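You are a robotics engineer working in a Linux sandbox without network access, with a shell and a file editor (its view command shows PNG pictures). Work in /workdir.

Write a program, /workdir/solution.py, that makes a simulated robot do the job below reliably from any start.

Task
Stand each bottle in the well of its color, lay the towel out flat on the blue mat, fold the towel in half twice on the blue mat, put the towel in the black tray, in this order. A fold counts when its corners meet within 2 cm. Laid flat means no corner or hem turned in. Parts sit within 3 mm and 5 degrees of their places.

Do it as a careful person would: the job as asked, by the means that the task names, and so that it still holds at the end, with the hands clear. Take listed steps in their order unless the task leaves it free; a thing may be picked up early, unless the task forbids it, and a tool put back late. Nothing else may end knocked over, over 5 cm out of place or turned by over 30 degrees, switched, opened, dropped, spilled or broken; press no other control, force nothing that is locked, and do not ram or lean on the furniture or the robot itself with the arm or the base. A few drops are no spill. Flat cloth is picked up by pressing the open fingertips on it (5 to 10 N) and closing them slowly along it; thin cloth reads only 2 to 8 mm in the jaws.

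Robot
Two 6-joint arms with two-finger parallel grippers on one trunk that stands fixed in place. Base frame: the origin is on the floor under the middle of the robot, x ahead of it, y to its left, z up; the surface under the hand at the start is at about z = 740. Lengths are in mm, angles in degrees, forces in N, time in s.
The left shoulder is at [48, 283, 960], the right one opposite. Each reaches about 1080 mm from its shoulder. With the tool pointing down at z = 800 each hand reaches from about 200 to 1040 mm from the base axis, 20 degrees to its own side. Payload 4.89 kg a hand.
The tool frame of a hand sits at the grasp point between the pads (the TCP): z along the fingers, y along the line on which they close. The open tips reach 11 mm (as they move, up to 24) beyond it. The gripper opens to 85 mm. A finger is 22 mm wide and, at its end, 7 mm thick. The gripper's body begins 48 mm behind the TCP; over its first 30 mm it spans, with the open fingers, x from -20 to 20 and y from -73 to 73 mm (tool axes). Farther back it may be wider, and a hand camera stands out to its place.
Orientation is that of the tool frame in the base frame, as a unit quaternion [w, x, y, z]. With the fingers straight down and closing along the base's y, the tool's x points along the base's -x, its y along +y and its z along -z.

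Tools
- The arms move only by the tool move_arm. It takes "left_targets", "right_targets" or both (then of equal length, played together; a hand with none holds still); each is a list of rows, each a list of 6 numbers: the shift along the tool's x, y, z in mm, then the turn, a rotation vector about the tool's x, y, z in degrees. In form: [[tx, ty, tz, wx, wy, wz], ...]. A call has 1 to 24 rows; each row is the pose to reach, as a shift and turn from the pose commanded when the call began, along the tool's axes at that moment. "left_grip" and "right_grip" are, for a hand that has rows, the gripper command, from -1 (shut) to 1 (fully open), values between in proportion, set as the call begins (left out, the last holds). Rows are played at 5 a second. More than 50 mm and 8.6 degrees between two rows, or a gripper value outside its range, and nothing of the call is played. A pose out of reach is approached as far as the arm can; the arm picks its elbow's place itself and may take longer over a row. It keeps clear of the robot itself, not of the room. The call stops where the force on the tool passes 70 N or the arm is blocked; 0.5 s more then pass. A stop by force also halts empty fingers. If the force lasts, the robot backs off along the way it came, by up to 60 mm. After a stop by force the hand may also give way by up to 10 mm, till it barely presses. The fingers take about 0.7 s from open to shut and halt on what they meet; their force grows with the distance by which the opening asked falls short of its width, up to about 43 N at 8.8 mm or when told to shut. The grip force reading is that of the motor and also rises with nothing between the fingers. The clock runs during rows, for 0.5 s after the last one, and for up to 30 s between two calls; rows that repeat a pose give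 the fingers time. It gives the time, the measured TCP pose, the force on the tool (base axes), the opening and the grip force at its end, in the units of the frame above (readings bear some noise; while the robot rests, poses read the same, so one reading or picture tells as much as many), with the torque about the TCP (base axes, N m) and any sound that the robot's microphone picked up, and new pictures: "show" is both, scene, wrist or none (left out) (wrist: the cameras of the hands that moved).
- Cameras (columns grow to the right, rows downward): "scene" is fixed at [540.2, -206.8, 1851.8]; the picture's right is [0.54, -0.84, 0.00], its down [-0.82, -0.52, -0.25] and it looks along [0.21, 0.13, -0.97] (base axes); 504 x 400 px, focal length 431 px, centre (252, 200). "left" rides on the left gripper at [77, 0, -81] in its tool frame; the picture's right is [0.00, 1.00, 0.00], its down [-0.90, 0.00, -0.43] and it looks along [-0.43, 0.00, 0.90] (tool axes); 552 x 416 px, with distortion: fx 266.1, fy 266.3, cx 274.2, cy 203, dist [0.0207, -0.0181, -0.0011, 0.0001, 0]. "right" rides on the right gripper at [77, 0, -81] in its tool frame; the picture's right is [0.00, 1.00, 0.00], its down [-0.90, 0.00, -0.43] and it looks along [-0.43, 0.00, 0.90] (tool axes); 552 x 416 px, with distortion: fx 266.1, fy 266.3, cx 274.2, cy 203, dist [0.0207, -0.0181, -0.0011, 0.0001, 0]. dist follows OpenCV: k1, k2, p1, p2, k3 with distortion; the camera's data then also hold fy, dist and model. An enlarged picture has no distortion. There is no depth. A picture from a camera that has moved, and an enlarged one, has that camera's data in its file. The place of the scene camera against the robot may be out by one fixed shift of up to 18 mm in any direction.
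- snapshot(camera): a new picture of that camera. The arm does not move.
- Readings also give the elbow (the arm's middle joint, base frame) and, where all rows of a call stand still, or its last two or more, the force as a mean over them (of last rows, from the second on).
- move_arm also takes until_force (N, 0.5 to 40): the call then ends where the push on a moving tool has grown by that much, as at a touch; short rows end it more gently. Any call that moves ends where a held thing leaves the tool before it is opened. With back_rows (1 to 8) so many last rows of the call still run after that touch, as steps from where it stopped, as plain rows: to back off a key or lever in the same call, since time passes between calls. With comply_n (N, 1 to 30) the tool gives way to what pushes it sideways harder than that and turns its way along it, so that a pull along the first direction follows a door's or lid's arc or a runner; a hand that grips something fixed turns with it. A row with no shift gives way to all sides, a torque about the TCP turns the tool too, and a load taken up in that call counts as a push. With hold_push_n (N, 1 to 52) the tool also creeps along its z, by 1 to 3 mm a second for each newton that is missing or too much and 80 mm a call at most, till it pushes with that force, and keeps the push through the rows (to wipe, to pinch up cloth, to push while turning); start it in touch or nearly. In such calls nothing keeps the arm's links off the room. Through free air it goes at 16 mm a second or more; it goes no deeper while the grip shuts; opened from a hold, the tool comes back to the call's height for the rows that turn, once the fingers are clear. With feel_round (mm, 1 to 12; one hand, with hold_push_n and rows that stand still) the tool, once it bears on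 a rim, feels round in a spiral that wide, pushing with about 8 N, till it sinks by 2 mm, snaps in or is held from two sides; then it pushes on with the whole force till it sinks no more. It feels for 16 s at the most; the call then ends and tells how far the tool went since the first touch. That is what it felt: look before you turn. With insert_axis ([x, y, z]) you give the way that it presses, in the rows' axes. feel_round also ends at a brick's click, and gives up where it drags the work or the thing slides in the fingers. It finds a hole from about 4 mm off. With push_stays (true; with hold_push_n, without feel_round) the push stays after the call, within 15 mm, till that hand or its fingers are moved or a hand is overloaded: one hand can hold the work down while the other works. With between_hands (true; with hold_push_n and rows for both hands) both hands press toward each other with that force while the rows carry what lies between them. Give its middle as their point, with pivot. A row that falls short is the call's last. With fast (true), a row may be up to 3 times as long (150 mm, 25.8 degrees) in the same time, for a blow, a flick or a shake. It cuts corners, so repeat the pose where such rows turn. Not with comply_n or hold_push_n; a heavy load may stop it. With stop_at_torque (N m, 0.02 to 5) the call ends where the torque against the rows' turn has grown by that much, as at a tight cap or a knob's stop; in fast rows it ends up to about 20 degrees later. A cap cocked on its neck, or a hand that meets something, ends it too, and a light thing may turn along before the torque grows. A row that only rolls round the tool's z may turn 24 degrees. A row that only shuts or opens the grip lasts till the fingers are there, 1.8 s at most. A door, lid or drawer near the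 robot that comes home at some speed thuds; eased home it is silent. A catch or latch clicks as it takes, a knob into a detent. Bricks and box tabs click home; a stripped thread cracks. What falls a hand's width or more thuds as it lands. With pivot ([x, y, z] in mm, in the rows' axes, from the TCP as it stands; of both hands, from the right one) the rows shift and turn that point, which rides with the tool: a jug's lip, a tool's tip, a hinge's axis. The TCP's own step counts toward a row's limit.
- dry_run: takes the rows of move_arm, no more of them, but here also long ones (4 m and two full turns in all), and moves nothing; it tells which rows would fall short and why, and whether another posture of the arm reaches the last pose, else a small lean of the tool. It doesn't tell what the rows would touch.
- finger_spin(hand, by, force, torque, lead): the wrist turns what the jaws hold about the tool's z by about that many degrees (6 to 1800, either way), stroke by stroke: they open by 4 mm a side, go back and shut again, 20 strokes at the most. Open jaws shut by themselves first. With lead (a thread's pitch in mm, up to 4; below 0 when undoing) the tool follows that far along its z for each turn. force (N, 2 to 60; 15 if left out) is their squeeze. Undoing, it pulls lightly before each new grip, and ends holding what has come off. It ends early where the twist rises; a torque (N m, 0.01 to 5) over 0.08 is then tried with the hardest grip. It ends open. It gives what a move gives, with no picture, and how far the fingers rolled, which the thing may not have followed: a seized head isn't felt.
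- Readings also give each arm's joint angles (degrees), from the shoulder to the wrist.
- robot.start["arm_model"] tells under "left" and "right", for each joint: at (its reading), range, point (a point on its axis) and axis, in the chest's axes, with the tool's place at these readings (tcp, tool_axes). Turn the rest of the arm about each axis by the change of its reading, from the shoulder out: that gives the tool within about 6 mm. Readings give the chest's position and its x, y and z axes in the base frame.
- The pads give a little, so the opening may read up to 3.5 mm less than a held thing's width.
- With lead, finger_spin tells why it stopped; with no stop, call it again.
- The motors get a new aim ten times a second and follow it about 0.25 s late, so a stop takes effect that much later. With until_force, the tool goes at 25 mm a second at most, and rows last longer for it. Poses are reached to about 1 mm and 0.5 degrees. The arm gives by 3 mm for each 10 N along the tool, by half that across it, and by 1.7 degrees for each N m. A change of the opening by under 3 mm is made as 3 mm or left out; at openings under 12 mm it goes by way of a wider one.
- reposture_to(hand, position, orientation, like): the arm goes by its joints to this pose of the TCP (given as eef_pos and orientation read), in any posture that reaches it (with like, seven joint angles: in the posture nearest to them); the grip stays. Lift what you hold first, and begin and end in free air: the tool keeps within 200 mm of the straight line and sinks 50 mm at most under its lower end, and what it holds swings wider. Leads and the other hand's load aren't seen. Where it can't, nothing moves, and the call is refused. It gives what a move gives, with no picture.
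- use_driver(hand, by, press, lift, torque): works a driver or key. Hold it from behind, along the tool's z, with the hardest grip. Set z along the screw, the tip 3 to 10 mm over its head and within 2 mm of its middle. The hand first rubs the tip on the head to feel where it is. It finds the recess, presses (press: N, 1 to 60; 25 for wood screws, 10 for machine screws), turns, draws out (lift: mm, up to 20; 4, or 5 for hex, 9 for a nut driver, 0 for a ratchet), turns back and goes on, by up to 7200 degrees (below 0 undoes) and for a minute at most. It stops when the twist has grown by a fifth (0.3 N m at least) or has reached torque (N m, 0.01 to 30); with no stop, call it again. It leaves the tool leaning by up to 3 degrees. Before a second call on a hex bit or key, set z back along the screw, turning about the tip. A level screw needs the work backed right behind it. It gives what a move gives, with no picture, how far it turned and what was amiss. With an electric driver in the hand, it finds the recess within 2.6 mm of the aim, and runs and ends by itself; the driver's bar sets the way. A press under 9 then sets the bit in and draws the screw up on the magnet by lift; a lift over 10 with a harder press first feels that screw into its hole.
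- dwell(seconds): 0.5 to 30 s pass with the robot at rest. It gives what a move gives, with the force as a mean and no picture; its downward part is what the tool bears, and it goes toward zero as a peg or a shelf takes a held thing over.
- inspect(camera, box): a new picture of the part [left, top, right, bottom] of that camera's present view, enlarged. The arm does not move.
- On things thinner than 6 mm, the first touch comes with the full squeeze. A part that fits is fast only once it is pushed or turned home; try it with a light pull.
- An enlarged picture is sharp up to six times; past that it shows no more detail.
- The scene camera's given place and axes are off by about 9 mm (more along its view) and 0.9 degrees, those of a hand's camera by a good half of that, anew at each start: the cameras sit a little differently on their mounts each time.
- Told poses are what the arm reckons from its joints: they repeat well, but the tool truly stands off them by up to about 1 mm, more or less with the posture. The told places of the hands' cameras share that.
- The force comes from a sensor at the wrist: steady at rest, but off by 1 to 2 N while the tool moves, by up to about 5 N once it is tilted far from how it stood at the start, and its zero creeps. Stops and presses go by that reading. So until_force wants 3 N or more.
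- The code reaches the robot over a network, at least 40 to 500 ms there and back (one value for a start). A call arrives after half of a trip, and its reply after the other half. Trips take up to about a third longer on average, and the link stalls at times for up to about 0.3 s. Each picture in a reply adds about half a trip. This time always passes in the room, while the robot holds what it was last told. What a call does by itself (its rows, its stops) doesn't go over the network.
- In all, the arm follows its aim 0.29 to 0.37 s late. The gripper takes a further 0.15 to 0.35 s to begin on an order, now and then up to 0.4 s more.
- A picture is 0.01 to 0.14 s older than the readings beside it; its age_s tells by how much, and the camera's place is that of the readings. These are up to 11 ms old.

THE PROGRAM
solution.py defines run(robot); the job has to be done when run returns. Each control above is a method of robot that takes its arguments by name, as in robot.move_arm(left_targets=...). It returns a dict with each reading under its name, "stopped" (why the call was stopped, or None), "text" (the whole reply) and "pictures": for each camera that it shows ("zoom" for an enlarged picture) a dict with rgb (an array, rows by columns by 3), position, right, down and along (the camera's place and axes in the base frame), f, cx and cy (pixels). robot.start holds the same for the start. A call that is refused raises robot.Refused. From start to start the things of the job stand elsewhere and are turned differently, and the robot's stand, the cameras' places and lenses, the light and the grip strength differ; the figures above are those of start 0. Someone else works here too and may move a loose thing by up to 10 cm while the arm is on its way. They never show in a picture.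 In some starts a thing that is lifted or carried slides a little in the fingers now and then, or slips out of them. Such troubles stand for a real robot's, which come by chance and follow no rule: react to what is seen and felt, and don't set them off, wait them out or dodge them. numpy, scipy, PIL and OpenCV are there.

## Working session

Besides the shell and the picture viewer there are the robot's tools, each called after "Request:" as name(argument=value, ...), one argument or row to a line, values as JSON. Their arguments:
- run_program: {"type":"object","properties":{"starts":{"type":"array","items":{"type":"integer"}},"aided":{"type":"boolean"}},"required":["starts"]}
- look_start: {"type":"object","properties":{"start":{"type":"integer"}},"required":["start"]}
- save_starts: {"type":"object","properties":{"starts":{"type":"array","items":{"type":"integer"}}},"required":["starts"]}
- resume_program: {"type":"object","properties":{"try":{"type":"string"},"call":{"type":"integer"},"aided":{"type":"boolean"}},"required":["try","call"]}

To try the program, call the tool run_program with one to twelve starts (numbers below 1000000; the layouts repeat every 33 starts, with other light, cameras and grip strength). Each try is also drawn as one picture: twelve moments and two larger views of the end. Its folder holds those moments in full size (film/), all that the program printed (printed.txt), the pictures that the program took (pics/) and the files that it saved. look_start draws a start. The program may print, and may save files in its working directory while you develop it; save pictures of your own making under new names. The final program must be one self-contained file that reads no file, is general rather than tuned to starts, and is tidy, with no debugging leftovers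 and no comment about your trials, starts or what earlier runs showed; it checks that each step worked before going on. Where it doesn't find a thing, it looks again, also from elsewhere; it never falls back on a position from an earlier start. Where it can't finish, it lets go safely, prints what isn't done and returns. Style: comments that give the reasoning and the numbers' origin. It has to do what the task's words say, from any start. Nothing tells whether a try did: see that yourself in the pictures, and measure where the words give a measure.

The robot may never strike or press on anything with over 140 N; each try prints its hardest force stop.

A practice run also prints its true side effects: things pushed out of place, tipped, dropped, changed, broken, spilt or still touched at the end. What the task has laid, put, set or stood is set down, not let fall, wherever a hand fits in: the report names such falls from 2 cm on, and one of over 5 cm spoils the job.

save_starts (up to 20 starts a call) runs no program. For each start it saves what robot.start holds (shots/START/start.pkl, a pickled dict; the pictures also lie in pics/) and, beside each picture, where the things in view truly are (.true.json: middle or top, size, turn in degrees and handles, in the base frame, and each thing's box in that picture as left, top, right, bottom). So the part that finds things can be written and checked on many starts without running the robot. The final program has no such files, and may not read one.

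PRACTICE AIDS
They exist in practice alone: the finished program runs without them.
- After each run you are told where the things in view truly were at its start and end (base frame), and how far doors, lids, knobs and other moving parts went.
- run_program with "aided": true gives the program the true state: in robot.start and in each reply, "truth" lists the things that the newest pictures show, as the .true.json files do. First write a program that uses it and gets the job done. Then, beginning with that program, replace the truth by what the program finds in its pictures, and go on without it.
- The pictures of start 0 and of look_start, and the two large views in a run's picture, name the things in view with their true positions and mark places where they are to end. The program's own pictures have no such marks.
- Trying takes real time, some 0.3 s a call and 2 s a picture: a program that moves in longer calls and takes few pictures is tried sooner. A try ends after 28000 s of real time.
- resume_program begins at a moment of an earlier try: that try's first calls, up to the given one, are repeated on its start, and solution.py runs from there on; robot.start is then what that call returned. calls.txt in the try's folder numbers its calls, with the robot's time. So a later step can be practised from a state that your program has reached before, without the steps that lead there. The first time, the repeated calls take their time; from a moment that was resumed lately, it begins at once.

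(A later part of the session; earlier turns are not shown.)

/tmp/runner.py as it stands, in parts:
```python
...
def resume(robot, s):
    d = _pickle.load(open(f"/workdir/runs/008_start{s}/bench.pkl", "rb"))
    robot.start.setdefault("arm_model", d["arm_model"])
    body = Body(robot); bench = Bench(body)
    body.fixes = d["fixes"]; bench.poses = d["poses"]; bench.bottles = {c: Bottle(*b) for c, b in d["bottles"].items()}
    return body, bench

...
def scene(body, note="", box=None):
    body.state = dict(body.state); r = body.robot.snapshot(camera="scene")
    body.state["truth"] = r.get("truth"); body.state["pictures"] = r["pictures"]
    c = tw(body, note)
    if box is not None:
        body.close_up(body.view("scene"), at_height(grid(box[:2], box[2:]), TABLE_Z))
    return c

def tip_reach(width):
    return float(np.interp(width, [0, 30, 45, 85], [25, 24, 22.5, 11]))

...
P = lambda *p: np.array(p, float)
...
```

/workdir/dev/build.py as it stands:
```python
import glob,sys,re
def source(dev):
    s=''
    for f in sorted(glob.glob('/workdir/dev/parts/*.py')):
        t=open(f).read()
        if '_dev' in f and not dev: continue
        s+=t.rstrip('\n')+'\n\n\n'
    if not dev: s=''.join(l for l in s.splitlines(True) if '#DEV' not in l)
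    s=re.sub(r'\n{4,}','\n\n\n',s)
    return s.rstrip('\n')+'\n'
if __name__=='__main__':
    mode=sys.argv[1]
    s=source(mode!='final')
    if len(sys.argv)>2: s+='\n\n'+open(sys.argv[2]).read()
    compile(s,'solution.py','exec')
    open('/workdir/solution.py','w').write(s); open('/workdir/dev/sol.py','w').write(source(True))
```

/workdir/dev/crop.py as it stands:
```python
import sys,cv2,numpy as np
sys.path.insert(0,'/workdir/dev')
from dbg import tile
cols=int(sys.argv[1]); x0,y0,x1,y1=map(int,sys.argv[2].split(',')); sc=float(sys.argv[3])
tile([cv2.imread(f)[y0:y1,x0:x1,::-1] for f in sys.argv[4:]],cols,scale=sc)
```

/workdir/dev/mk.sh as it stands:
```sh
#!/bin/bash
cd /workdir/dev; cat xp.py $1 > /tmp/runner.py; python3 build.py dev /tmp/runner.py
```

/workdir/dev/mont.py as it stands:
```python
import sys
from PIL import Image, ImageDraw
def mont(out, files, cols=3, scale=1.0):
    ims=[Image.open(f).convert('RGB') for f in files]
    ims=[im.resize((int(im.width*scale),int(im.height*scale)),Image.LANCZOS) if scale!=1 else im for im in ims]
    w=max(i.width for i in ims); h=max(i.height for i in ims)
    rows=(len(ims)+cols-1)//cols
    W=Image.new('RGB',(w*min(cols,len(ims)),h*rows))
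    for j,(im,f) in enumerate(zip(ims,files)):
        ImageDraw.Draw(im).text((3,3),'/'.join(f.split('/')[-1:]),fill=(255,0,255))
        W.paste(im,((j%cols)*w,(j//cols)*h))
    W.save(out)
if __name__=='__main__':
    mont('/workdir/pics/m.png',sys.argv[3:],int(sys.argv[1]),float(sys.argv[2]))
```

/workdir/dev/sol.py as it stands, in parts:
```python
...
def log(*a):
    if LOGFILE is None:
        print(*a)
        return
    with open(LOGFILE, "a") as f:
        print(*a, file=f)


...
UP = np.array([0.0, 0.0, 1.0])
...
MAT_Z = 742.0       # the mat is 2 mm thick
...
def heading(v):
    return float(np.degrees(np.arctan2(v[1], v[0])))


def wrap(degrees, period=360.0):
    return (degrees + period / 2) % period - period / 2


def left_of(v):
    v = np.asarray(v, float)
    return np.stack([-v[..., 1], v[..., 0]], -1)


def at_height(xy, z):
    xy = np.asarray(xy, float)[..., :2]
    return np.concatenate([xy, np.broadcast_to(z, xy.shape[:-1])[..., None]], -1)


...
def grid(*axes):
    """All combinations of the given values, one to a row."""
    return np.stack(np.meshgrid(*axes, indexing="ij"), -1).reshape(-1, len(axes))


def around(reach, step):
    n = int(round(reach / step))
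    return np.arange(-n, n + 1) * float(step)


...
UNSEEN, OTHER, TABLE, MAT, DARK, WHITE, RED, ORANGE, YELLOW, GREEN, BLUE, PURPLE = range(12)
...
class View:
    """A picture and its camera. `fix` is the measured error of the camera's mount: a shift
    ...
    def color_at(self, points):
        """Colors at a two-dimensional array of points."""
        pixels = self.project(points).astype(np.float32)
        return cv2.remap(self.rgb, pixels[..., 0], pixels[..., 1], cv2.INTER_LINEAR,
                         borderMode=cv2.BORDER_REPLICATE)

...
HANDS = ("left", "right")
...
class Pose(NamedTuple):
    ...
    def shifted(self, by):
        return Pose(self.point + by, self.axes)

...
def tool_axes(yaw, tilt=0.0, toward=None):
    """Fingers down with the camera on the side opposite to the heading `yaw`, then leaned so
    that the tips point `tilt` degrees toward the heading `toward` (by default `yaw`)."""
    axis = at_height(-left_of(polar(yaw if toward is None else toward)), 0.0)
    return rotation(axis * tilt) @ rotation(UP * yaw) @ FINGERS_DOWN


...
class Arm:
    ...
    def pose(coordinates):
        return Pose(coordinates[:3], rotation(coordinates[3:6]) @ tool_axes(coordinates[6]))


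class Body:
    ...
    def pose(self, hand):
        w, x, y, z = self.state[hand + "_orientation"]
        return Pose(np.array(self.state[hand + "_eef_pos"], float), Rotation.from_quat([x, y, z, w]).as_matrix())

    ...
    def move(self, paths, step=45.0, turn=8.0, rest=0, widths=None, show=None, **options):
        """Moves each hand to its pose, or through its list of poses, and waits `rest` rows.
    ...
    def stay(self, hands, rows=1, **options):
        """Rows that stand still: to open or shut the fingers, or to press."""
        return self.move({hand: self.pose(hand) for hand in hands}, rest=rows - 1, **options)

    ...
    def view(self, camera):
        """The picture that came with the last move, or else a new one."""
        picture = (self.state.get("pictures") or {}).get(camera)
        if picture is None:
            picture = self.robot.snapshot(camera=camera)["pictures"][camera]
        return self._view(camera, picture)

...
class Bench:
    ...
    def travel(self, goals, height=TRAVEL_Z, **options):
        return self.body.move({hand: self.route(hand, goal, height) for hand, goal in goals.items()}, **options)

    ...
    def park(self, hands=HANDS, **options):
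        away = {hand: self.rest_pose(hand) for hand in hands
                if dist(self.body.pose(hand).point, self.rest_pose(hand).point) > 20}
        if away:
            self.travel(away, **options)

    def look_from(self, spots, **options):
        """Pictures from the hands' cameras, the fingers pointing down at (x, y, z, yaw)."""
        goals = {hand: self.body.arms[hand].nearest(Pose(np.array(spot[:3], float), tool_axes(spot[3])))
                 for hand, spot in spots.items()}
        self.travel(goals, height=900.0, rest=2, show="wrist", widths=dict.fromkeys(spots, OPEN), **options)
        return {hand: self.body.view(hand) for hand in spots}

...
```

View /workdir/pics/m.png

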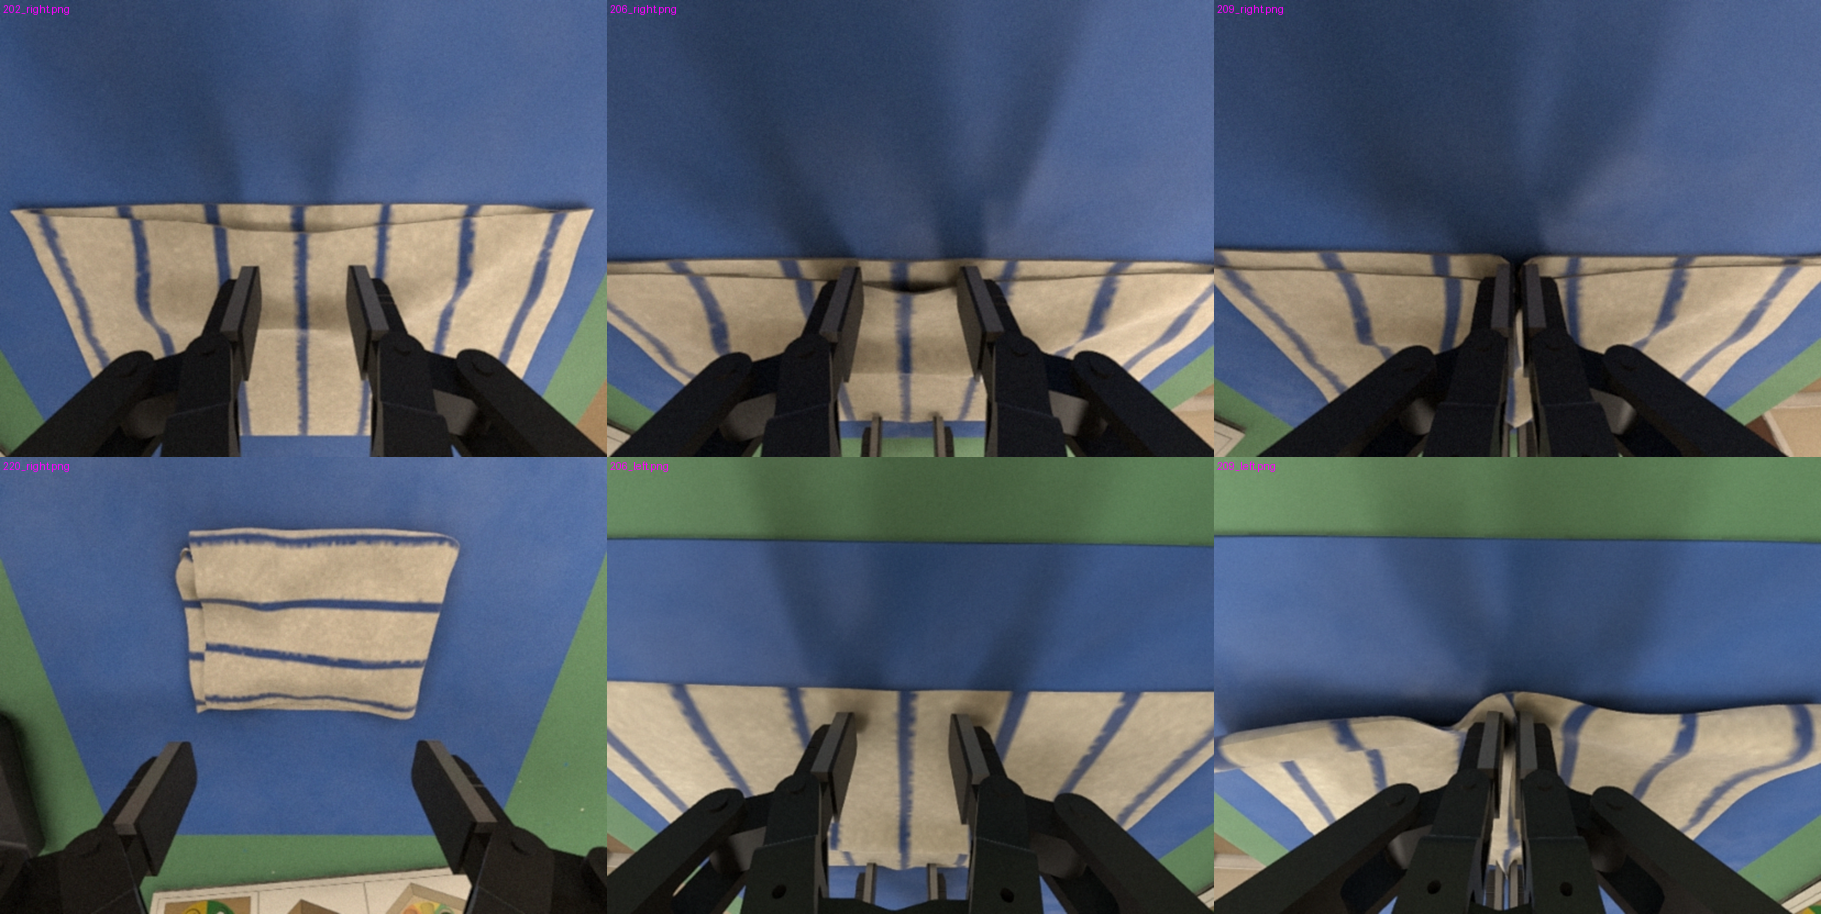

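```bash
cd /workdir; grep TRUTH runs/015*/log.txt runs/018*/log.txt runs/019*/log.txt runs/016*/log.txt | cut -c1-170; python3 - <<'E'
import pickle
d=pickle.load(open('runs/008_start0/bench.pkl','rb')); print(d['poses'])
E
cat > dev/r1.py <<'E'
import os
def claim(n):
    for k in range(n):
        try:
            os.close(os.open(f"/workdir/dev/claims/{k}", os.O_CREAT | os.O_EXCL)); return k
        except FileExistsError: pass
        except OSError as e: log("claim failed", e); return 0
    return 0

def edge_pinch(body, bench, hand, edge, outward, width=60.0, out=8.0, roll=4.0, push=8.0, steps=(48, 36, 24, 12, 0), layers=2):
    # closing along `outward`; outer finger on the mat
    yaw = wrap(heading(outward) + 90, 180)
    axes = tool_axes(yaw, roll, heading(-outward))
    tip = at_height(edge[:2] + outward * (out - width / 2), MAT_Z + 1.2 * layers)
    down = Pose(tip - axes[:, 2] * tip_reach(width), axes)
    bench.travel({hand: down.shifted(UP * 30)}, height=860.0, widths={hand: width})
    body.move({hand: down.shifted(UP * 5)}, step=20)
    body.stay([hand], rows=5, hold_push_n=push, show="wrist")
    for w in steps:
        body.stay([hand], rows=1, hold_push_n=push, widths={hand: w}, show="wrist" if w in (0, 24) else None)

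def run(robot):
    body, bench = resume(robot, 0)
    k = claim(4); log("variant", k, _time.time())
    c, mid = scene(body, "begin")
    if k == 0:
        hem = (c[0] + c[1] + c[2] + c[3])[:2] / 4
        edge_pinch(body, bench, "right", hem, P(0, -1))
        body.move({"right": body.pose("right").shifted(UP * 60)}, step=20, rest=1, show="wrist")
        scene(body, "lifted", (620, 1000, -150, 200))
    if k == 1:
        edge_pinch(body, bench, "right", P(697, -10), P(-1, 0), layers=4, roll=6.0, out=10)
        body.move({"right": body.pose("right").shifted(UP * 60)}, step=20, rest=1, show="wrist")
        scene(body, "lifted", (620, 1000, -150, 200))
        body.move({"right": body.pose("right").shifted(UP * 120)}, step=20, rest=1, show="wrist")
        scene(body, "lifted", (620, 1000, -150, 200))
    log("end", _time.time())
E
mkdir -p dev/claims; rm -f dev/claims/*; dev/mk.sh r1.py
```

```text
runs/015_start0/log.txt:TRUTH lifted [[653, -74, 776], [947, -77, 777], [951, -61, 771], [656, -68, 774]] 0.07 972.0
runs/015_start0/log.txt:TRUTH down [[649, -39, 745], [947, -42, 747], [949, -41, 746], [653, -38, 743]] 0.48 772.0
runs/015_start0/log.txt:TRUTH released [[650, -39, 745], [947, -42, 747], [949, -41, 746], [653, -38, 744]] 0.51 754.0
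runs/018_start0/log.txt:TRUTH flat [[662, -222, 744], [954, -215, 743], [946, 179, 743], [652, 169, 743]] 0.98 751.0
runs/018_start0/log.txt:TRUTH fold 1 [[655, -50, 743], [951, -46, 754], [947, -47, 747], [655, -34, 743]] 0.51 759.0
runs/018_start0/log.txt:TRUTH lifted [[881, -116, 787], [897, -129, 802], [947, -47, 748], [655, -35, 745]] 0.33 927.0
runs/018_start0/log.txt:TRUTH released [[817, -114, 764], [827, -127, 768], [947, -47, 748], [655, -35, 745]] 0.36 778.0
runs/019_start0/log.txt:TRUTH dragged [[653, -38, 745], [942, -40, 747], [949, -41, 746], [653, -38, 743]] 0.52 758.0
runs/019_start0/log.txt:TRUTH lifted [[837, -97, 785], [881, -101, 796], [848, -112, 780], [837, -106, 782]] 0.1 929.0
runs/019_start0/log.txt:TRUTH released [[809, -96, 750], [823, -98, 755], [832, -110, 749], [824, -98, 743]] 0.26 773.0
runs/016_start0/log.txt:TRUTH lifted [[830, -98, 782], [866, -98, 784], [917, -32, 750], [760, 10, 745]] 0.17 928.0
runs/016_start0/log.txt:TRUTH released [[828, -91, 743], [829, -100, 743], [892, -19, 746], [761, 9, 743]] 0.29 783.0
{'mat': array([ 8.14179481e+02, -1.43716441e+01,  2.10193676e-02]), 'caddy': array([ 679.6380439 , -420.29488028,  174.13757576]), 'tray': array([ 911.92406457, -429.25011363,  -10.77856872])}
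```

Request:
resume_program(
  try="015_start0",
  call=152,
  aided=true,
)

```text
start 0: the program ran to its end; ended at 421 s after 12 calls; force stops 0; side effects: drop towel is still touched; picture: runs/022_start0/film.png
truly, at the start (base frame, mm): color wheel caddy middle [679.0, -420.0, 758.0], turned 174.0 degrees; white squeeze bottle middle [763.0, 25.0, 798.0], turned 161.0 degrees; red squeeze bottle middle [891.0, -103.0, 798.0], turned -124.0 degrees; orange squeeze bottle middle [690.0, -121.0, 798.0], turned 110.0 degrees; yellow squeeze bottle middle [929.0, 96.0, 798.0], turned 71.0 degrees; green squeeze bottle middle [799.0, 85.0, 798.0], turned 108.0 degrees; blue squeeze bottle middle [785.0, -202.0, 798.0], turned -51.0 degrees; purple squeeze bottle middle [769.0, -78.0, 798.0], turned 33.0 degrees; towel middle [829.0, 377.0, 761.0], its own corners [[791.0, 335.0, 741.0], [929.0, 346.0, 754.0], [869.0, 404.0, 753.0], [686.0, 426.0, 741.0]], 27% lying open; blue mat top [815.0, -15.0, 742.0], turned -90.0 degrees; linen tray top [910.0, -429.0, 744.0], turned -101.0 degrees
truly, at the end (base frame, mm): color wheel caddy middle [679.0, -420.0, 758.0], turned 174.0 degrees; white squeeze bottle middle [680.0, -420.0, 804.0], turned 161.0 degrees; red squeeze bottle middle [647.0, -464.0, 804.0], turned -64.0 degrees; orange squeeze bottle middle [624.0, -414.0, 804.0], turned 115.0 degrees; yellow squeeze bottle middle [657.0, -370.0, 804.0], turned -28.0 degrees; green squeeze bottle middle [712.0, -376.0, 804.0], turned 88.0 degrees; blue squeeze bottle middle [734.0, -425.0, 804.0], turned -52.0 degrees; purple squeeze bottle middle [702.0, -470.0, 804.0], turned -12.0 degrees; towel middle [800.0, 44.0, 752.0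], its own corners [[693.0, -64.0, 743.0], [912.0, -61.0, 743.0], [940.0, -44.0, 746.0], [669.0, -43.0, 744.0]], 47% lying open; linen tray top [910.0, -429.0, 744.0], turned -101.0 degrees; leaflet middle [1180.0, 8.0, 873.0], turned -82.0 degrees; black tray middle [910.0, -429.0, 752.0], turned -101.0 degrees
```

Request:
resume_program(
  try="019_start0",
  call=172,
  aided=true,
)

```text
start 0: the program ran to its end; ended at 470 s after 15 calls; force stops 0; side effects: drop towel is still touched; picture: runs/023_start0/film.png
truly, at the start (base frame, mm): color wheel caddy middle [679.0, -420.0, 758.0], turned 174.0 degrees; white squeeze bottle middle [763.0, 25.0, 798.0], turned 161.0 degrees; red squeeze bottle middle [891.0, -103.0, 798.0], turned -124.0 degrees; orange squeeze bottle middle [690.0, -121.0, 798.0], turned 110.0 degrees; yellow squeeze bottle middle [929.0, 96.0, 798.0], turned 71.0 degrees; green squeeze bottle middle [799.0, 85.0, 798.0], turned 108.0 degrees; blue squeeze bottle middle [785.0, -202.0, 798.0], turned -51.0 degrees; purple squeeze bottle middle [769.0, -78.0, 798.0], turned 33.0 degrees; towel middle [829.0, 377.0, 761.0], its own corners [[791.0, 335.0, 741.0], [929.0, 346.0, 754.0], [869.0, 404.0, 753.0], [686.0, 426.0, 741.0]], 27% lying open; blue mat top [815.0, -15.0, 742.0], turned -90.0 degrees; linen tray top [910.0, -429.0, 744.0], turned -101.0 degrees
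truly, at the end (base frame, mm): color wheel caddy middle [679.0, -420.0, 758.0], turned 174.0 degrees; white squeeze bottle middle [680.0, -420.0, 804.0], turned 161.0 degrees; red squeeze bottle middle [647.0, -464.0, 804.0], turned -64.0 degrees; orange squeeze bottle middle [624.0, -414.0, 804.0], turned 115.0 degrees; yellow squeeze bottle middle [657.0, -370.0, 804.0], turned -28.0 degrees; green squeeze bottle middle [712.0, -376.0, 804.0], turned 88.0 degrees; blue squeeze bottle middle [734.0, -425.0, 804.0], turned -52.0 degrees; purple squeeze bottle middle [702.0, -470.0, 804.0], turned -12.0 degrees; towel middle [717.0, -7.0, 871.0], its own corners [[682.0, -73.0, 787.0], [742.0, -85.0, 827.0], [737.0, -96.0, 802.0], [683.0, -79.0, 790.0]], 9% lying open; blue mat top [815.0, -15.0, 742.0], turned -90.0 degrees; linen tray top [910.0, -429.0, 744.0], turned -101.0 degrees
```

```bash
cd /workdir; cat > dev/lg.sh <<'E'
#!/bin/bash
# compact log of a run
grep -v '^  view' /workdir/runs/$1*/log.txt | sed -e 's/ e\[[^]]*\]//g' -e "s/'left_grip.*}/}/; s/'right_grip.*}/}/; s/'hold_push_n'/hp/; s/ T\[[^]]*\] lev[-0-9.]*//g; s/  */ /g" | cut -c1-${2:-170}
E
chmod +x dev/lg.sh; dev/lg.sh 022; dev/lg.sh 023; python3 dev/mont.py 4 0.85 $(ls runs/022*/pics/*right.png | tail -4) $(ls runs/023*/pics/*right.png | tail -5) $(ls runs/022*/pics/*zoom.png | tail -1) $(ls runs/023*/pics/*zoom.png | tail -2)
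```

```text
variant 0 1798153357.2160678
TRUTH begin [[650, -39, 745], [947, -42, 747], [949, -41, 746], [653, -38, 744]] 0.51 754.0
 [401.1s/9] R[801.4 -20.1 792.2] F[-0.5 0.1 0.6] w60.3 {} 
 [402.5s/10] R[799.3 -19.3 767.6] F[-0.5 0.4 0.6] w60.3 
 [404.4s/15] R[799.4 -19.4 762.9] F[-3.1 -0.9 8.7] w61.2 {hp: 8.0} 
 [406.2s/21] R[799.6 -22.2 764.9] F[-3.9 -7.6 10.5] w49.3 {hp: 8.0, } 
 [407.8s/27] R[800.1 -21.4 766.2] F[-2.5 -6.4 8.6] w37.1 {hp: 8.0, } 
 [409.5s/36] R[800.3 -20.8 767.4] F[-0.1 -3.5 8.1] w24.4 {hp: 8.0, } 
 [411.7s/45] R[799.9 -19.3 767.7] F[-0.4 0.6 9.3] w12.8 {hp: 8.0, } 
 [417.6s/67] R[800.1 -19.4 768.1] F[-2. -0.6 7.7] w4.9 {hp: 8.0, } 
 [419.8s/76] R[799.3 -19.4 823.5] F[-0.4 0.5 -0.4] w2.3 
TRUTH lifted [[693, -64, 743], [912, -61, 743], [940, -44, 746], [669, -43, 744]] 0.47 816.0
end 1798153433.0162778
variant 1 1798153626.3221865
TRUTH begin [[809, -96, 750], [823, -98, 755], [832, -110, 749], [824, -98, 743]] 0.26 773.0
 [450.0s/142] R[714. -9.7 794.3] F[ 0. 0.2 -0.1] w60.3 {} 
 [451.4s/144] R[715.4 -9.8 769.7] F[-0.1 0.1 0. ] w60.3 
 [453.4s/150] R[715.5 -9.7 764.1] F[-1.3 -1. 8.6] w60.9 {hp: 8.0} 
 [455.3s/154] R[714.2 -9.6 766. ] F[-6. 0.2 7.5] w48.4 {hp: 8.0, } 
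 [456.9s/158] R[714.2 -9.3 767.1] F[-5.3 -0.9 8.6] w36.8 {hp: 8.0, } 
 [458.9s/164] R[714.4 -9.2 767.8] F[-3.8 0.6 8.1] w24.4 {hp: 8.0, } 
 [461.0s/172] R[714.9 -9.9 768.4] F[-2.6 -1.1 7.9] w15.7 {hp: 8.0, } 
 [463.1s/180] R[714. -9.2 769.3] F[-5.7 -0.2 9.4] w7.2 {hp: 8.0, } 
 [465.2s/188] R[715.1 -9.6 824.5] F[ 0. -0.2 -0.5] w3.2 
TRUTH lifted [[805, -96, 743], [787, -96, 751], [806, -110, 743], [811, -100, 744]] 0.18 832.0
 [468.8s/200] R[715.3 -10.2 944.8] F[-0.1 0.4 -0.6] w3.2 
TRUTH lifted [[680, -72, 787], [744, -85, 828], [736, -96, 802], [681, -77, 790]] 0.09 952.0
end 1798153691.655835
```

View /workdir/pics/m.png

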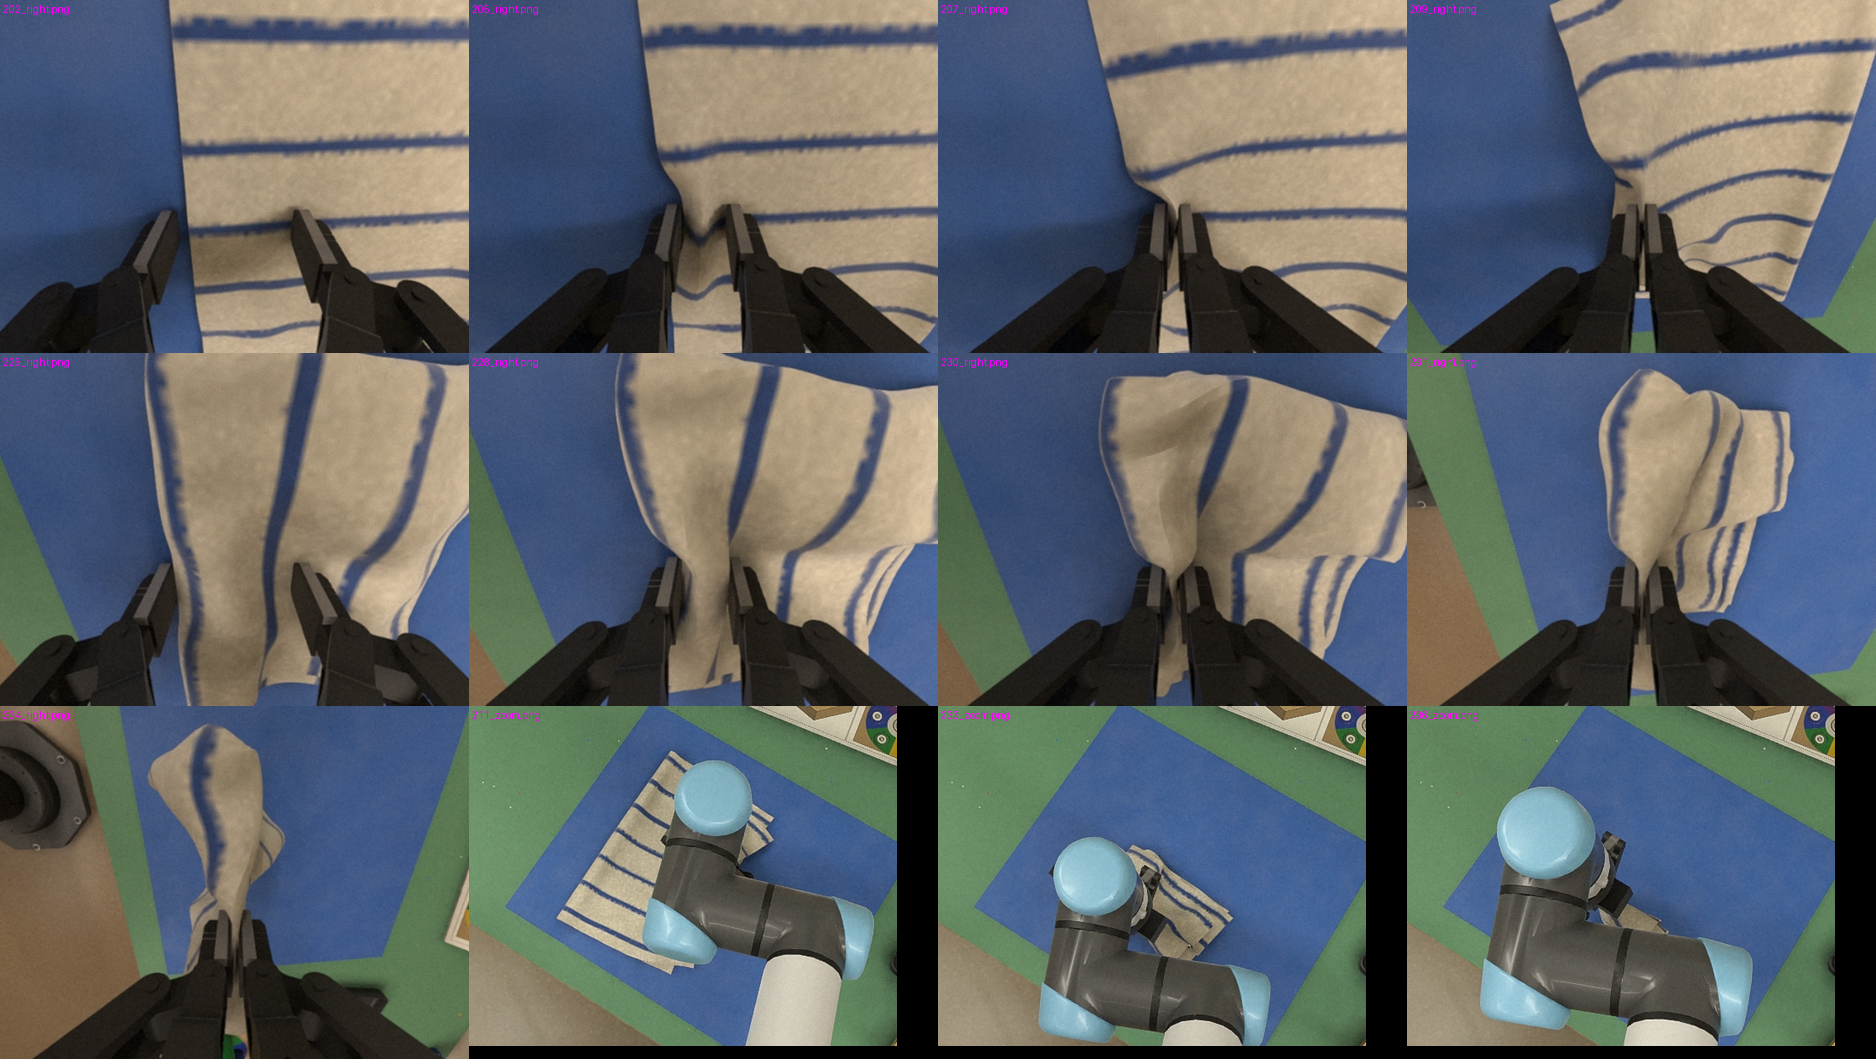

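```bash
cd /workdir/dev; cat dbg.py | head -30; python3 - <<'E'
import pickle,glob,json,numpy as np,cv2
import build; exec(build.source(True))
LOGFILE=None
rows=[]
for s in range(20):
    st=pickle.load(open(f'/workdir/shots/{s}/start.pkl','rb'))
    v=View('scene',st['pictures']['scene'],np.zeros(6))
    t=[t for t in json.load(open(f'/workdir/shots/{s}/pics/000_scene.true.json'))['things'] if t['name']=='towel']
    if not t: print(s,'none'); continue
    t=t[0]; c=np.array(t['centre'])
    pts=at_height(c[:2]+grid(around(40,4),around(40,4)),760.)
    col=v.color_at(pts[None])[0]
    m=(col[:,0]>0.92*col[:,1])&(col[:,0]>1.05*col[:,2])
    q=col[m]
    mat=np.median(v.rgb[v.labels==MAT],0)
    print(s,'gain',np.round(v.gain*100).astype(int),'cloth',np.median(q,0).astype(int) if len(q) else None,'R p5/95',np.percentile(q[:,0],[5,95]).astype(int) if len(q) else None,'mat',mat.astype(int), np.array(t['own_corners']).astype(int).tolist())
E
```

```text
import numpy as np, cv2
PAL=np.array([[0,0,0],[120,90,60],[90,140,90],[110,140,200],[40,40,40],[255,255,255],[255,0,0],[255,140,0],[255,255,0],[0,220,0],[0,0,255],[170,0,220]],np.uint8)
def tile(ims,cols,out='/workdir/pics/m.png',scale=1):
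    ims=[np.clip(i,0,255).astype(np.uint8) for i in ims]
    ims=[np.dstack([i]*3) if i.ndim==2 else i for i in ims]
    h=max(i.shape[0] for i in ims); w=max(i.shape[1] for i in ims)
    W=np.zeros((h*((len(ims)+cols-1)//cols),w*min(cols,len(ims)),3),np.uint8)
    for j,i in enumerate(ims): W[j//cols*h:j//cols*h+i.shape[0],j%cols*w:j%cols*w+i.shape[1]]=i
    if scale!=1: W=cv2.resize(W,None,fx=scale,fy=scale,interpolation=cv2.INTER_AREA if scale<1 else cv2.INTER_CUBIC)
    cv2.imwrite(out,W[...,::-1])
0 gain [100 100 103] cloth [128 121 106] R p5/95 [ 49 210] mat [ 65  93 144] [[791, 335, 741], [929, 346, 754], [869, 404, 753], [686, 426, 741]]
1 gain [126 120 119] cloth [137 128 112] R p5/95 [ 77 194] mat [ 75 105 163] [[776, 340, 741], [904, 348, 751], [845, 394, 756], [673, 427, 741]]
2 gain [122 125 128] cloth [147 138 121] R p5/95 [ 96 209] mat [ 68  95 151] [[831, 327, 741], [929, 234, 758], [930, 335, 754], [761, 457, 741]]
3 gain [99 96 94] cloth [147 139 125] R p5/95 [ 84 205] mat [ 64  92 141] [[856, 343, 751], [952, 255, 756], [1015, 427, 758], [798, 493, 741]]
4 gain [94 92 91] cloth [140 132 114] R p5/95 [ 73 191] mat [ 72 100 148] [[756, 321, 741], [879, 249, 758], [842, 353, 770], [731, 487, 741]]
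5 gain [104 109 112] cloth [152 142 123] R p5/95 [ 78 211] mat [ 64  91 142] [[804, 334, 741], [924, 279, 760], [873, 384, 762], [700, 447, 741]]
6 gain [ 97 105 110] cloth [169 162 142] R p5/95 [ 97 231] mat [ 66  95 148] [[832, 312, 746], [934, 236, 760], [895, 340, 762], [785, 448, 741]]
7 gain [119 113 104] cloth [172 162 144] R p5/95 [ 98 213] mat [ 66  94 149] [[813, 428, 741], [897, 342, 753], [871, 454, 755], [743, 556, 741]]
8 gain [85 86 85] cloth [101  96  92] R p5/95 [ 41 188] mat [ 68  96 146] [[719, 348, 741], [842, 291, 761], [876, 458, 741], [688, 482, 741]]
9 gain [98 94 86] cloth [151 142 123] R p5/95 [ 63 208] mat [ 66  96 144] [[734, 341, 741], [851, 258, 759], [852, 363, 744], [698, 460, 741]]
10 gain [112 109 107] cloth [92 86 75] R p5/95 [ 31 194] mat [ 66  94 149] [[711, 265, 747], [834, 234, 763], [795, 325, 767], [633, 419, 741]]
11 gain [97 97 96] cloth [135 126 112] R p5/95 [ 73 194] mat [ 67  95 145] [[789, 339, 741], [916, 265, 760], [915, 353, 753], [754, 469, 742]]
12 gain [105 109 112] cloth [141 131 115] R p5/95 [ 79 202] mat [ 63  88 139] [[809, 337, 753], [912, 256, 758], [873, 362, 758], [728, 466, 741]]
13 gain [104 103 103] cloth [147 137 121] R p5/95 [ 83 195] mat [ 66  94 146] [[782, 351, 741], [885, 255, 755], [876, 363, 761], [720, 483, 741]]
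14 gain [109 106 103] cloth [131 121 104] R p5/95 [ 62 204] mat [ 66  93 145] [[750, 248, 741], [902, 270, 744], [862, 337, 757], [661, 341, 741]]
15 gain [82 84 91] cloth [136 129 115] R p5/95 [ 78 194] mat [ 69  99 151] [[757, 220, 741], [837, 129, 758], [813, 228, 781], [686, 361, 741]]
16 gain [128 125 122] cloth [157 144 129] R p5/95 [ 84 218] mat [ 66  94 151] [[810, 246, 741], [941, 220, 749], [877, 280, 756], [722, 354, 741]]
17 gain [102 103 101] cloth [130 122 108] R p5/95 [ 79 198] mat [ 66  94 144] [[833, 316, 751], [944, 248, 758], [915, 345, 758], [773, 458, 741]]
18 gain [99 96 92] cloth [144 136 118] R p5/95 [ 73 206] mat [ 68  98 146] [[814, 443, 741], [929, 367, 748], [933, 464, 763], [804, 564, 741]]
19 gain [86 82 80] cloth [134 127 110] R p5/95 [ 60 202] mat [ 68  98 150] [[848, 442, 741], [930, 346, 756], [942, 442, 768], [789, 550, 742]]
```

```bash
cd /workdir/dev; cat > parts/35_cloth_vision.py <<'E'
# ---------------------------------------------------------------- seeing the towel

TOWEL_SIZE = np.array([296.0, 396.0])   # measured lying flat; the stripes run the long way
LAYER = 1.2                             # thickness of the cloth, by feel


def is_cloth(rgb):
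    """The towel's ground is beige. Its red is 1.06 of its green, the mat's and the table's 0.7:
    the limit lies half way, so that it marks a blurred edge in its middle."""
    red, green, blue = np.moveaxis(rgb, -1, 0)
    return (red > 0.92 * green) & (red > 1.04 * blue + 2) & (red > 48) & (red < 1.25 * green) & (red < 1.6 * blue)


def disc(diameter):
    n = 2 * int(diameter / 2) + 1
    return cv2.getStructuringElement(cv2.MORPH_ELLIPSE, (n, n))


def strip_of(view, middle, outward, along, across, z):
    """Colors of a straight strip of the table: one row for each offset in `along` the edge
    through `middle`, one column for each offset in `across` it, outward."""
    xy = middle + along[:, None, None] * left_of(outward) + across[None, :, None] * outward
    return view.color_at(at_height(xy, z))


def hem_offset(view, middle, outward, half_length, reach=25.0, z=MAT_Z + LAYER):
    """How far outward of `middle` the cloth ends, or None if no straight edge shows there."""
    along, across = around(half_length, 1.0), around(reach, 0.25)
    cloth = is_cloth(strip_of(view, middle, outward, along, across, z))
    share = cloth.mean(0)
    if share[:8].mean() < 0.6 or share[-8:].mean() > 0.2:
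        return None
    return float(across[np.flatnonzero(share > 0.5 * share[:8].mean())[-1]])
E
cat > r1.py <<'E'
import os
def claim(n):
    for k in range(n):
        try:
            os.close(os.open(f"/workdir/dev/claims/{k}", os.O_CREAT | os.O_EXCL)); return k
        except FileExistsError: pass
    return 0

def edge_pose(xy, inward, tilt, width, z):
    """pose with the lower edges of the tips on xy"""
    axes = tool_axes(heading(inward), tilt)
    return Pose(at_height(xy, z) - axes @ P(11, 0, tip_reach(width)), axes)

def slide(body, bench, strokes, push=5.0, width=0.0):
    down = {h: edge_pose(xy, inward, 10, width, MAT_Z + 2.4) for h, (xy, sh, inward) in strokes.items()}
    bench.travel({h: p.shifted(UP * 20) for h, p in down.items()}, height=830.0, widths=dict.fromkeys(strokes, width))
    body.move({h: p.shifted(UP * 4) for h, p in down.items()}, step=20)
    body.stay(list(strokes), rows=5, hold_push_n=push)
    body.move({h: body.pose(h).shifted(at_height(sh, 0.0)) for h, (xy, sh, inward) in strokes.items()}, step=4, rest=2, hold_push_n=push)
    body.move({h: body.pose(h).shifted(UP * 40) for h in strokes}, step=25)

def run(robot):
    body, bench = resume(robot, 0)
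    k = claim(4); log("variant", k)
    c, mid = scene(body, "begin")
    hem = c[:, :2].mean(0); Y = P(0, 1)
    crease = hem + Y * 198
    slide(body, bench, {"left": (crease - Y * 25, Y * 12, -Y)}, width=70.0)
    scene(body, "slid")
    W = 60.0; tilt = 30
    bench.travel({"right": edge_pose(hem, Y, tilt, W, MAT_Z + 25), "left": edge_pose(crease, -Y, tilt, W, MAT_Z + 30)}, height=830.0, widths=dict.fromkeys(HANDS, W), rest=2, show="wrist")
    vr, vl = body.view("right"), body.view("left")
    o = hem_offset(vr, hem, -Y, 20); log("hem", o); hem = hem - Y * o
    o = hem_offset(vl, crease, Y, 20, z=MAT_Z + 4); log("crease", o); crease = crease + Y * o
    down = {"right": edge_pose(hem + Y * 3.5, Y, tilt, W, MAT_Z + 1.2), "left": edge_pose(crease - Y * 7, -Y, tilt, W, MAT_Z + 2.4)}
    body.move({h: p.shifted(UP * 2 - p.axes[:, 2] * 2) for h, p in down.items()}, step=10, rest=1)
    body.stay(HANDS, rows=5, hold_push_n=8.0, show="wrist")
    for h in HANDS: body.view(h); log(h, body.pose(h).point - down[h].point)
    for w in (50, 38, 25, 12, 0):
        body.stay(HANDS, rows=1, hold_push_n=8.0, widths=dict.fromkeys(HANDS, w), show="wrist" if w == 0 else None)
    scene(body, "pinched")
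    p = {h: body.pose(h) for h in HANDS}
    body.move({h: p[h].shifted(UP * 165) for h in HANDS}, step=20, rest=2)
    scene(body, "lifted", (620, 1000, -150, 200))
    body.move({h: [p[h].shifted(P(-40, 0, 130)), p[h].shifted(P(30, 0, 60)), p[h].shifted(P(100, 0, 10))] for h in HANDS}, step=15, rest=1)
    scene(body, "down")
    body.stay(HANDS, rows=2, widths=dict.fromkeys(HANDS, 25))
    body.move({h: [body.pose(h).shifted(-body.pose(h).axes[:, 2] * 40), body.pose(h).shifted(-body.pose(h).axes[:, 2] * 100)] for h in HANDS}, step=20)
    bench.park(["left"])
    bench.look_from({"right": (800, 40, 900, 0)})
    scene(body, "released")
E
rm -f claims/*; ./mk.sh r1.py
```

```text
(no output)
```

Request:
resume_program(
  try="015_start0",
  call=152,
  aided=true,
)

```text
start 0: the program ran to its end; ended at 458 s after 26 calls; force stops 0; side effects: none; picture: runs/024_start0/film.png
truly, at the start (base frame, mm): color wheel caddy middle [679.0, -420.0, 758.0], turned 174.0 degrees; white squeeze bottle middle [763.0, 25.0, 798.0], turned 161.0 degrees; red squeeze bottle middle [891.0, -103.0, 798.0], turned -124.0 degrees; orange squeeze bottle middle [690.0, -121.0, 798.0], turned 110.0 degrees; yellow squeeze bottle middle [929.0, 96.0, 798.0], turned 71.0 degrees; green squeeze bottle middle [799.0, 85.0, 798.0], turned 108.0 degrees; blue squeeze bottle middle [785.0, -202.0, 798.0], turned -51.0 degrees; purple squeeze bottle middle [769.0, -78.0, 798.0], turned 33.0 degrees; towel middle [829.0, 377.0, 761.0], its own corners [[791.0, 335.0, 741.0], [929.0, 346.0, 754.0], [869.0, 404.0, 753.0], [686.0, 426.0, 741.0]], 27% lying open; blue mat top [815.0, -15.0, 742.0], turned -90.0 degrees; linen tray top [910.0, -429.0, 744.0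], turned -101.0 degrees
truly, at the end (base frame, mm): color wheel caddy middle [679.0, -420.0, 758.0], turned 174.0 degrees; white squeeze bottle middle [680.0, -420.0, 804.0], turned 161.0 degrees; red squeeze bottle middle [647.0, -464.0, 804.0], turned -64.0 degrees; orange squeeze bottle middle [624.0, -414.0, 804.0], turned 115.0 degrees; yellow squeeze bottle middle [657.0, -370.0, 804.0], turned -28.0 degrees; green squeeze bottle middle [712.0, -376.0, 804.0], turned 88.0 degrees; blue squeeze bottle middle [734.0, -425.0, 804.0], turned -52.0 degrees; purple squeeze bottle middle [702.0, -470.0, 804.0], turned -12.0 degrees; towel middle [840.0, 79.0, 758.0], its own corners [[773.0, -29.0, 743.0], [795.0, 1.0, 743.0], [844.0, 15.0, 750.0], [756.0, 43.0, 745.0]], 26% lying open; blue mat top [815.0, -15.0, 742.0], turned -90.0 degrees; linen tray top [910.0, -429.0, 744.0], turned -101.0 degrees; leaflet middle [1180.0, 8.0, 873.0], turned -82.0 degrees
```

```bash
cd /workdir; dev/lg.sh 024 150; python3 dev/mont.py 4 0.85 $(ls runs/024*/pics/*right.png | tail -4) $(ls runs/024*/pics/*left.png | tail -3) $(ls runs/024*/pics/*zoom.png | tail -1)
```

```text
variant 0
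TRUTH begin [[650, -39, 745], [947, -42, 747], [949, -41, 746], [653, -38, 744]] 0.51 754.0
 [401.1s/10] L[800.8 125.7 781.4] F[0.2 0. 0.3] w69.9 {} 
 [402.3s/12] L[799.3 124.6 765.6] F[-0.4 0.6 -0.1] w69.9 
 [404.2s/18] L[799.7 124. 761. ] F[0. 1.4 5. ] w70.5 {hp: 5.0} 
 [406.4s/24] L[800.3 133.9 760.9] F[-0.1 -3. 5.3] w70.5 {hp: 5.0} 
 [407.8s/29] L[799.4 135.3 797. ] F[-0.5 1. -0.3] w69.9 
TRUTH slid [[652, -36, 746], [942, -36, 748], [949, -41, 746], [653, -38, 745]] 0.52 752.0
 [413.4s/38] R[800.1 -40.3 788. ] F[0.3 1.3 0.3] w60.3 L[800. 157.3 793.5] F[-0.4 1.2 1.5] w60.0 {} 
hem 0.5
crease 1.25
 [415.7s/43] R[799.7 -37.5 768. ] F[0.4 0.7 0.6] w60.3 L[799.5 153.3 770.1] F[-0.6 1.8 1.3] w60.0 
 [417.7s/54] L[799. 149.6 764.9] F[0.8 2. 1.5] w60.0 R[800.5 -35. 765.6] F[-1.2 -1.2 7.9] w60.9 {hp: 8.0} 
left [-0.8 -2.2 -0.8]
right [0.8 1.6 1.1]
 [420.0s/62] L[799. 148.9 765.2] F[-4.3 2.6 7.8] w50.8 R[800.3 -34.3 767.6] F[-0.7 -0.3 9.6] w49.6 {hp: 8.0, } 
 [422.0s/69] L[800.2 148.6 766.8] F[-2.5 1.2 10.8] w39.1 R[801.4 -34.8 768.6] F[2.7 1.6 9.8] w38.0 {hp: 8.0, } 
 [424.1s/78] L[801.2 149.4 768.2] F[2.1 0.6 9.8] w25.5 R[800.8 -34.9 769.6] F[ 1.2 1.9 11.2] w25.2 {hp: 8.0, } 
 [426.6s/86] L[801. 150.2 769.2] F[1.4 1.3 8.3] w11.9 R[802.1 -35.5 769.9] F[3.6 1.9 9.9] w13.3 {hp: 8.0, } 
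 [432.6s/105] L[800. 150.3 769.2] F[1.2 2.4 8.3] w8.1 R[802. -35.2 769.9] F[ 3.7 2. 10.2] w3.2 {hp: 8.0, } 
TRUTH pinched [[677, -38, 746], [917, -38, 745], [932, -37, 744], [672, -38, 745]] 0.44 773.0
 [436.7s/125] L[800.7 150. 930.4] F[-0.2 1.6 0.2] w3.5 R[801.4 -34.1 928.4] F[ 0.3 1.1 -0.5] w2.9 
TRUTH lifted [[785, -30, 782], [818, -27, 780], [846, 11, 743], [754, 39, 743]] 0.11 929.0
 [442.4s/148] L[901.1 150. 781.2] F[-1. 2.4 4.2] w3.5 R[901.9 -34.6 780.1] F[-0.1 0.7 0.4] w2.9 
TRUTH down [[775, -29, 743], [795, 1, 743], [844, 15, 750], [756, 44, 745]] 0.24 783.0
 [444.6s/155] L[901.3 150.2 780. ] F[-0.5 1.7 1.1] w24.9 R[902.3 -35. 780.4] F[0.3 0.8 0. ] w24.9 {} 
 [446.8s/160] L[899.9 200.5 866. ] F[0. 2. 1.3] w24.9 R[901.2 -85.4 866.8] F[-0.1 1. -0.3] w24.9 
 [451.8s/164] L[ 469.8 519.4 1001.5] F[-0.2 0.1 -0.3] w24.9 
 [457.0s/168] R[800. 40.1 900.4] F[-0.5 0.3 0.1] w85.3 {} 
TRUTH released [[773, -29, 743], [795, 1, 743], [844, 15, 750], [756, 43, 745]] 0.26 788.0
```

View /workdir/pics/m.png

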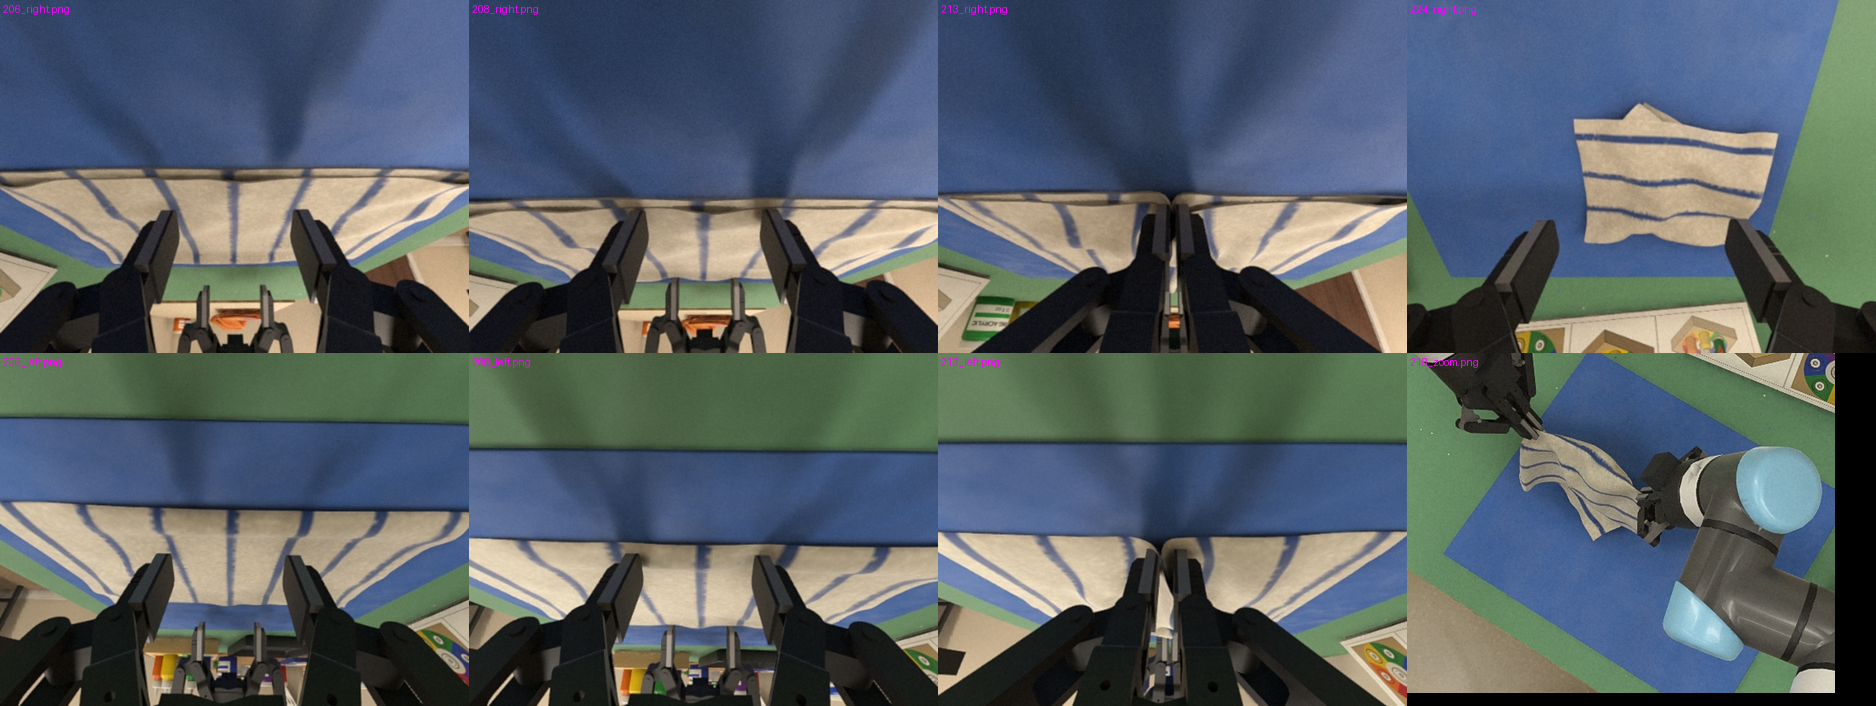

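```bash
cd /workdir; dev/lg.sh 019 150 | sed -n 8,18p; python3 dev/crop.py 2 170,190,380,340 4 runs/024*/pics/208_right.png runs/024*/pics/213_right.png runs/019*/pics/206_right.png runs/019*/pics/209_right.png
```

```text
 [415.1s/53] L[800.5 141.6 767.5] F[-1.2 1.3 6.4] w40.3 R[799.3 -35. 767.2] F[-1. -1.9 8. ] w40.9 {hp: 7.0} 
 [417.2s/62] L[801. 141.5 768.9] F[0.3 1.8 6.8] w25.5 R[798. -34.8 768.7] F[-4.9 -0.1 7. ] w27.5 {hp: 7.0, } 
 [419.6s/74] L[801.4 141.1 769.4] F[0.4 1. 6.8] w13.6 R[798.3 -34.5 769.3] F[-4.6 0.3 8.1] w14.8 {hp: 7.0, } 
 [425.6s/102] L[800.9 141.3 769.4] F[0.3 1.7 7.8] w5.2 R[798.6 -34.5 769.2] F[-3.9 1.7 7.8] w3.2 {hp: 7.0, } 
 [429.4s/131] L[848.1 81.3 934.2] F[-0.2 1.5 -0.4] w2.0 R[846.2 -93.9 935.6] F[-0.1 0.3 -1.4] w3.2 
TRUTH lifted [[837, -97, 785], [881, -101, 796], [848, -112, 780], [837, -106, 782]] 0.1 929.0
 [434.3s/170] L[697.2 80.8 781.3] F[1.8 0.7 3.1] w2.0 R[694.9 -94.8 779.8] F[0.6 0.5 1.8] w3.2 
 [436.1s/178] L[696.9 81. 780. ] F[-0.3 0.5 0.6] w25.2 R[694.8 -94.7 778.7] F[0.1 0. 0. ] w25.2 {} 
 [438.3s/186] L[672.1 80.4 850.1] F[ 0.1 0.8 -0.2] w25.2 R[670. -94.5 849.1] F[ 0.5 -0.2 -1. ] w25.2 
 [443.5s/192] L[ 470.6 520.3 1000. ] F[ 0.2 0. -0.2] w25.2 R[ 469.4 -520.2 998.9] F[0. 0.7 0.2] w25.2 
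TRUTH released [[809, -96, 750], [823, -98, 755], [832, -110, 749], [824, -98, 743]] 0.26 773.0
```

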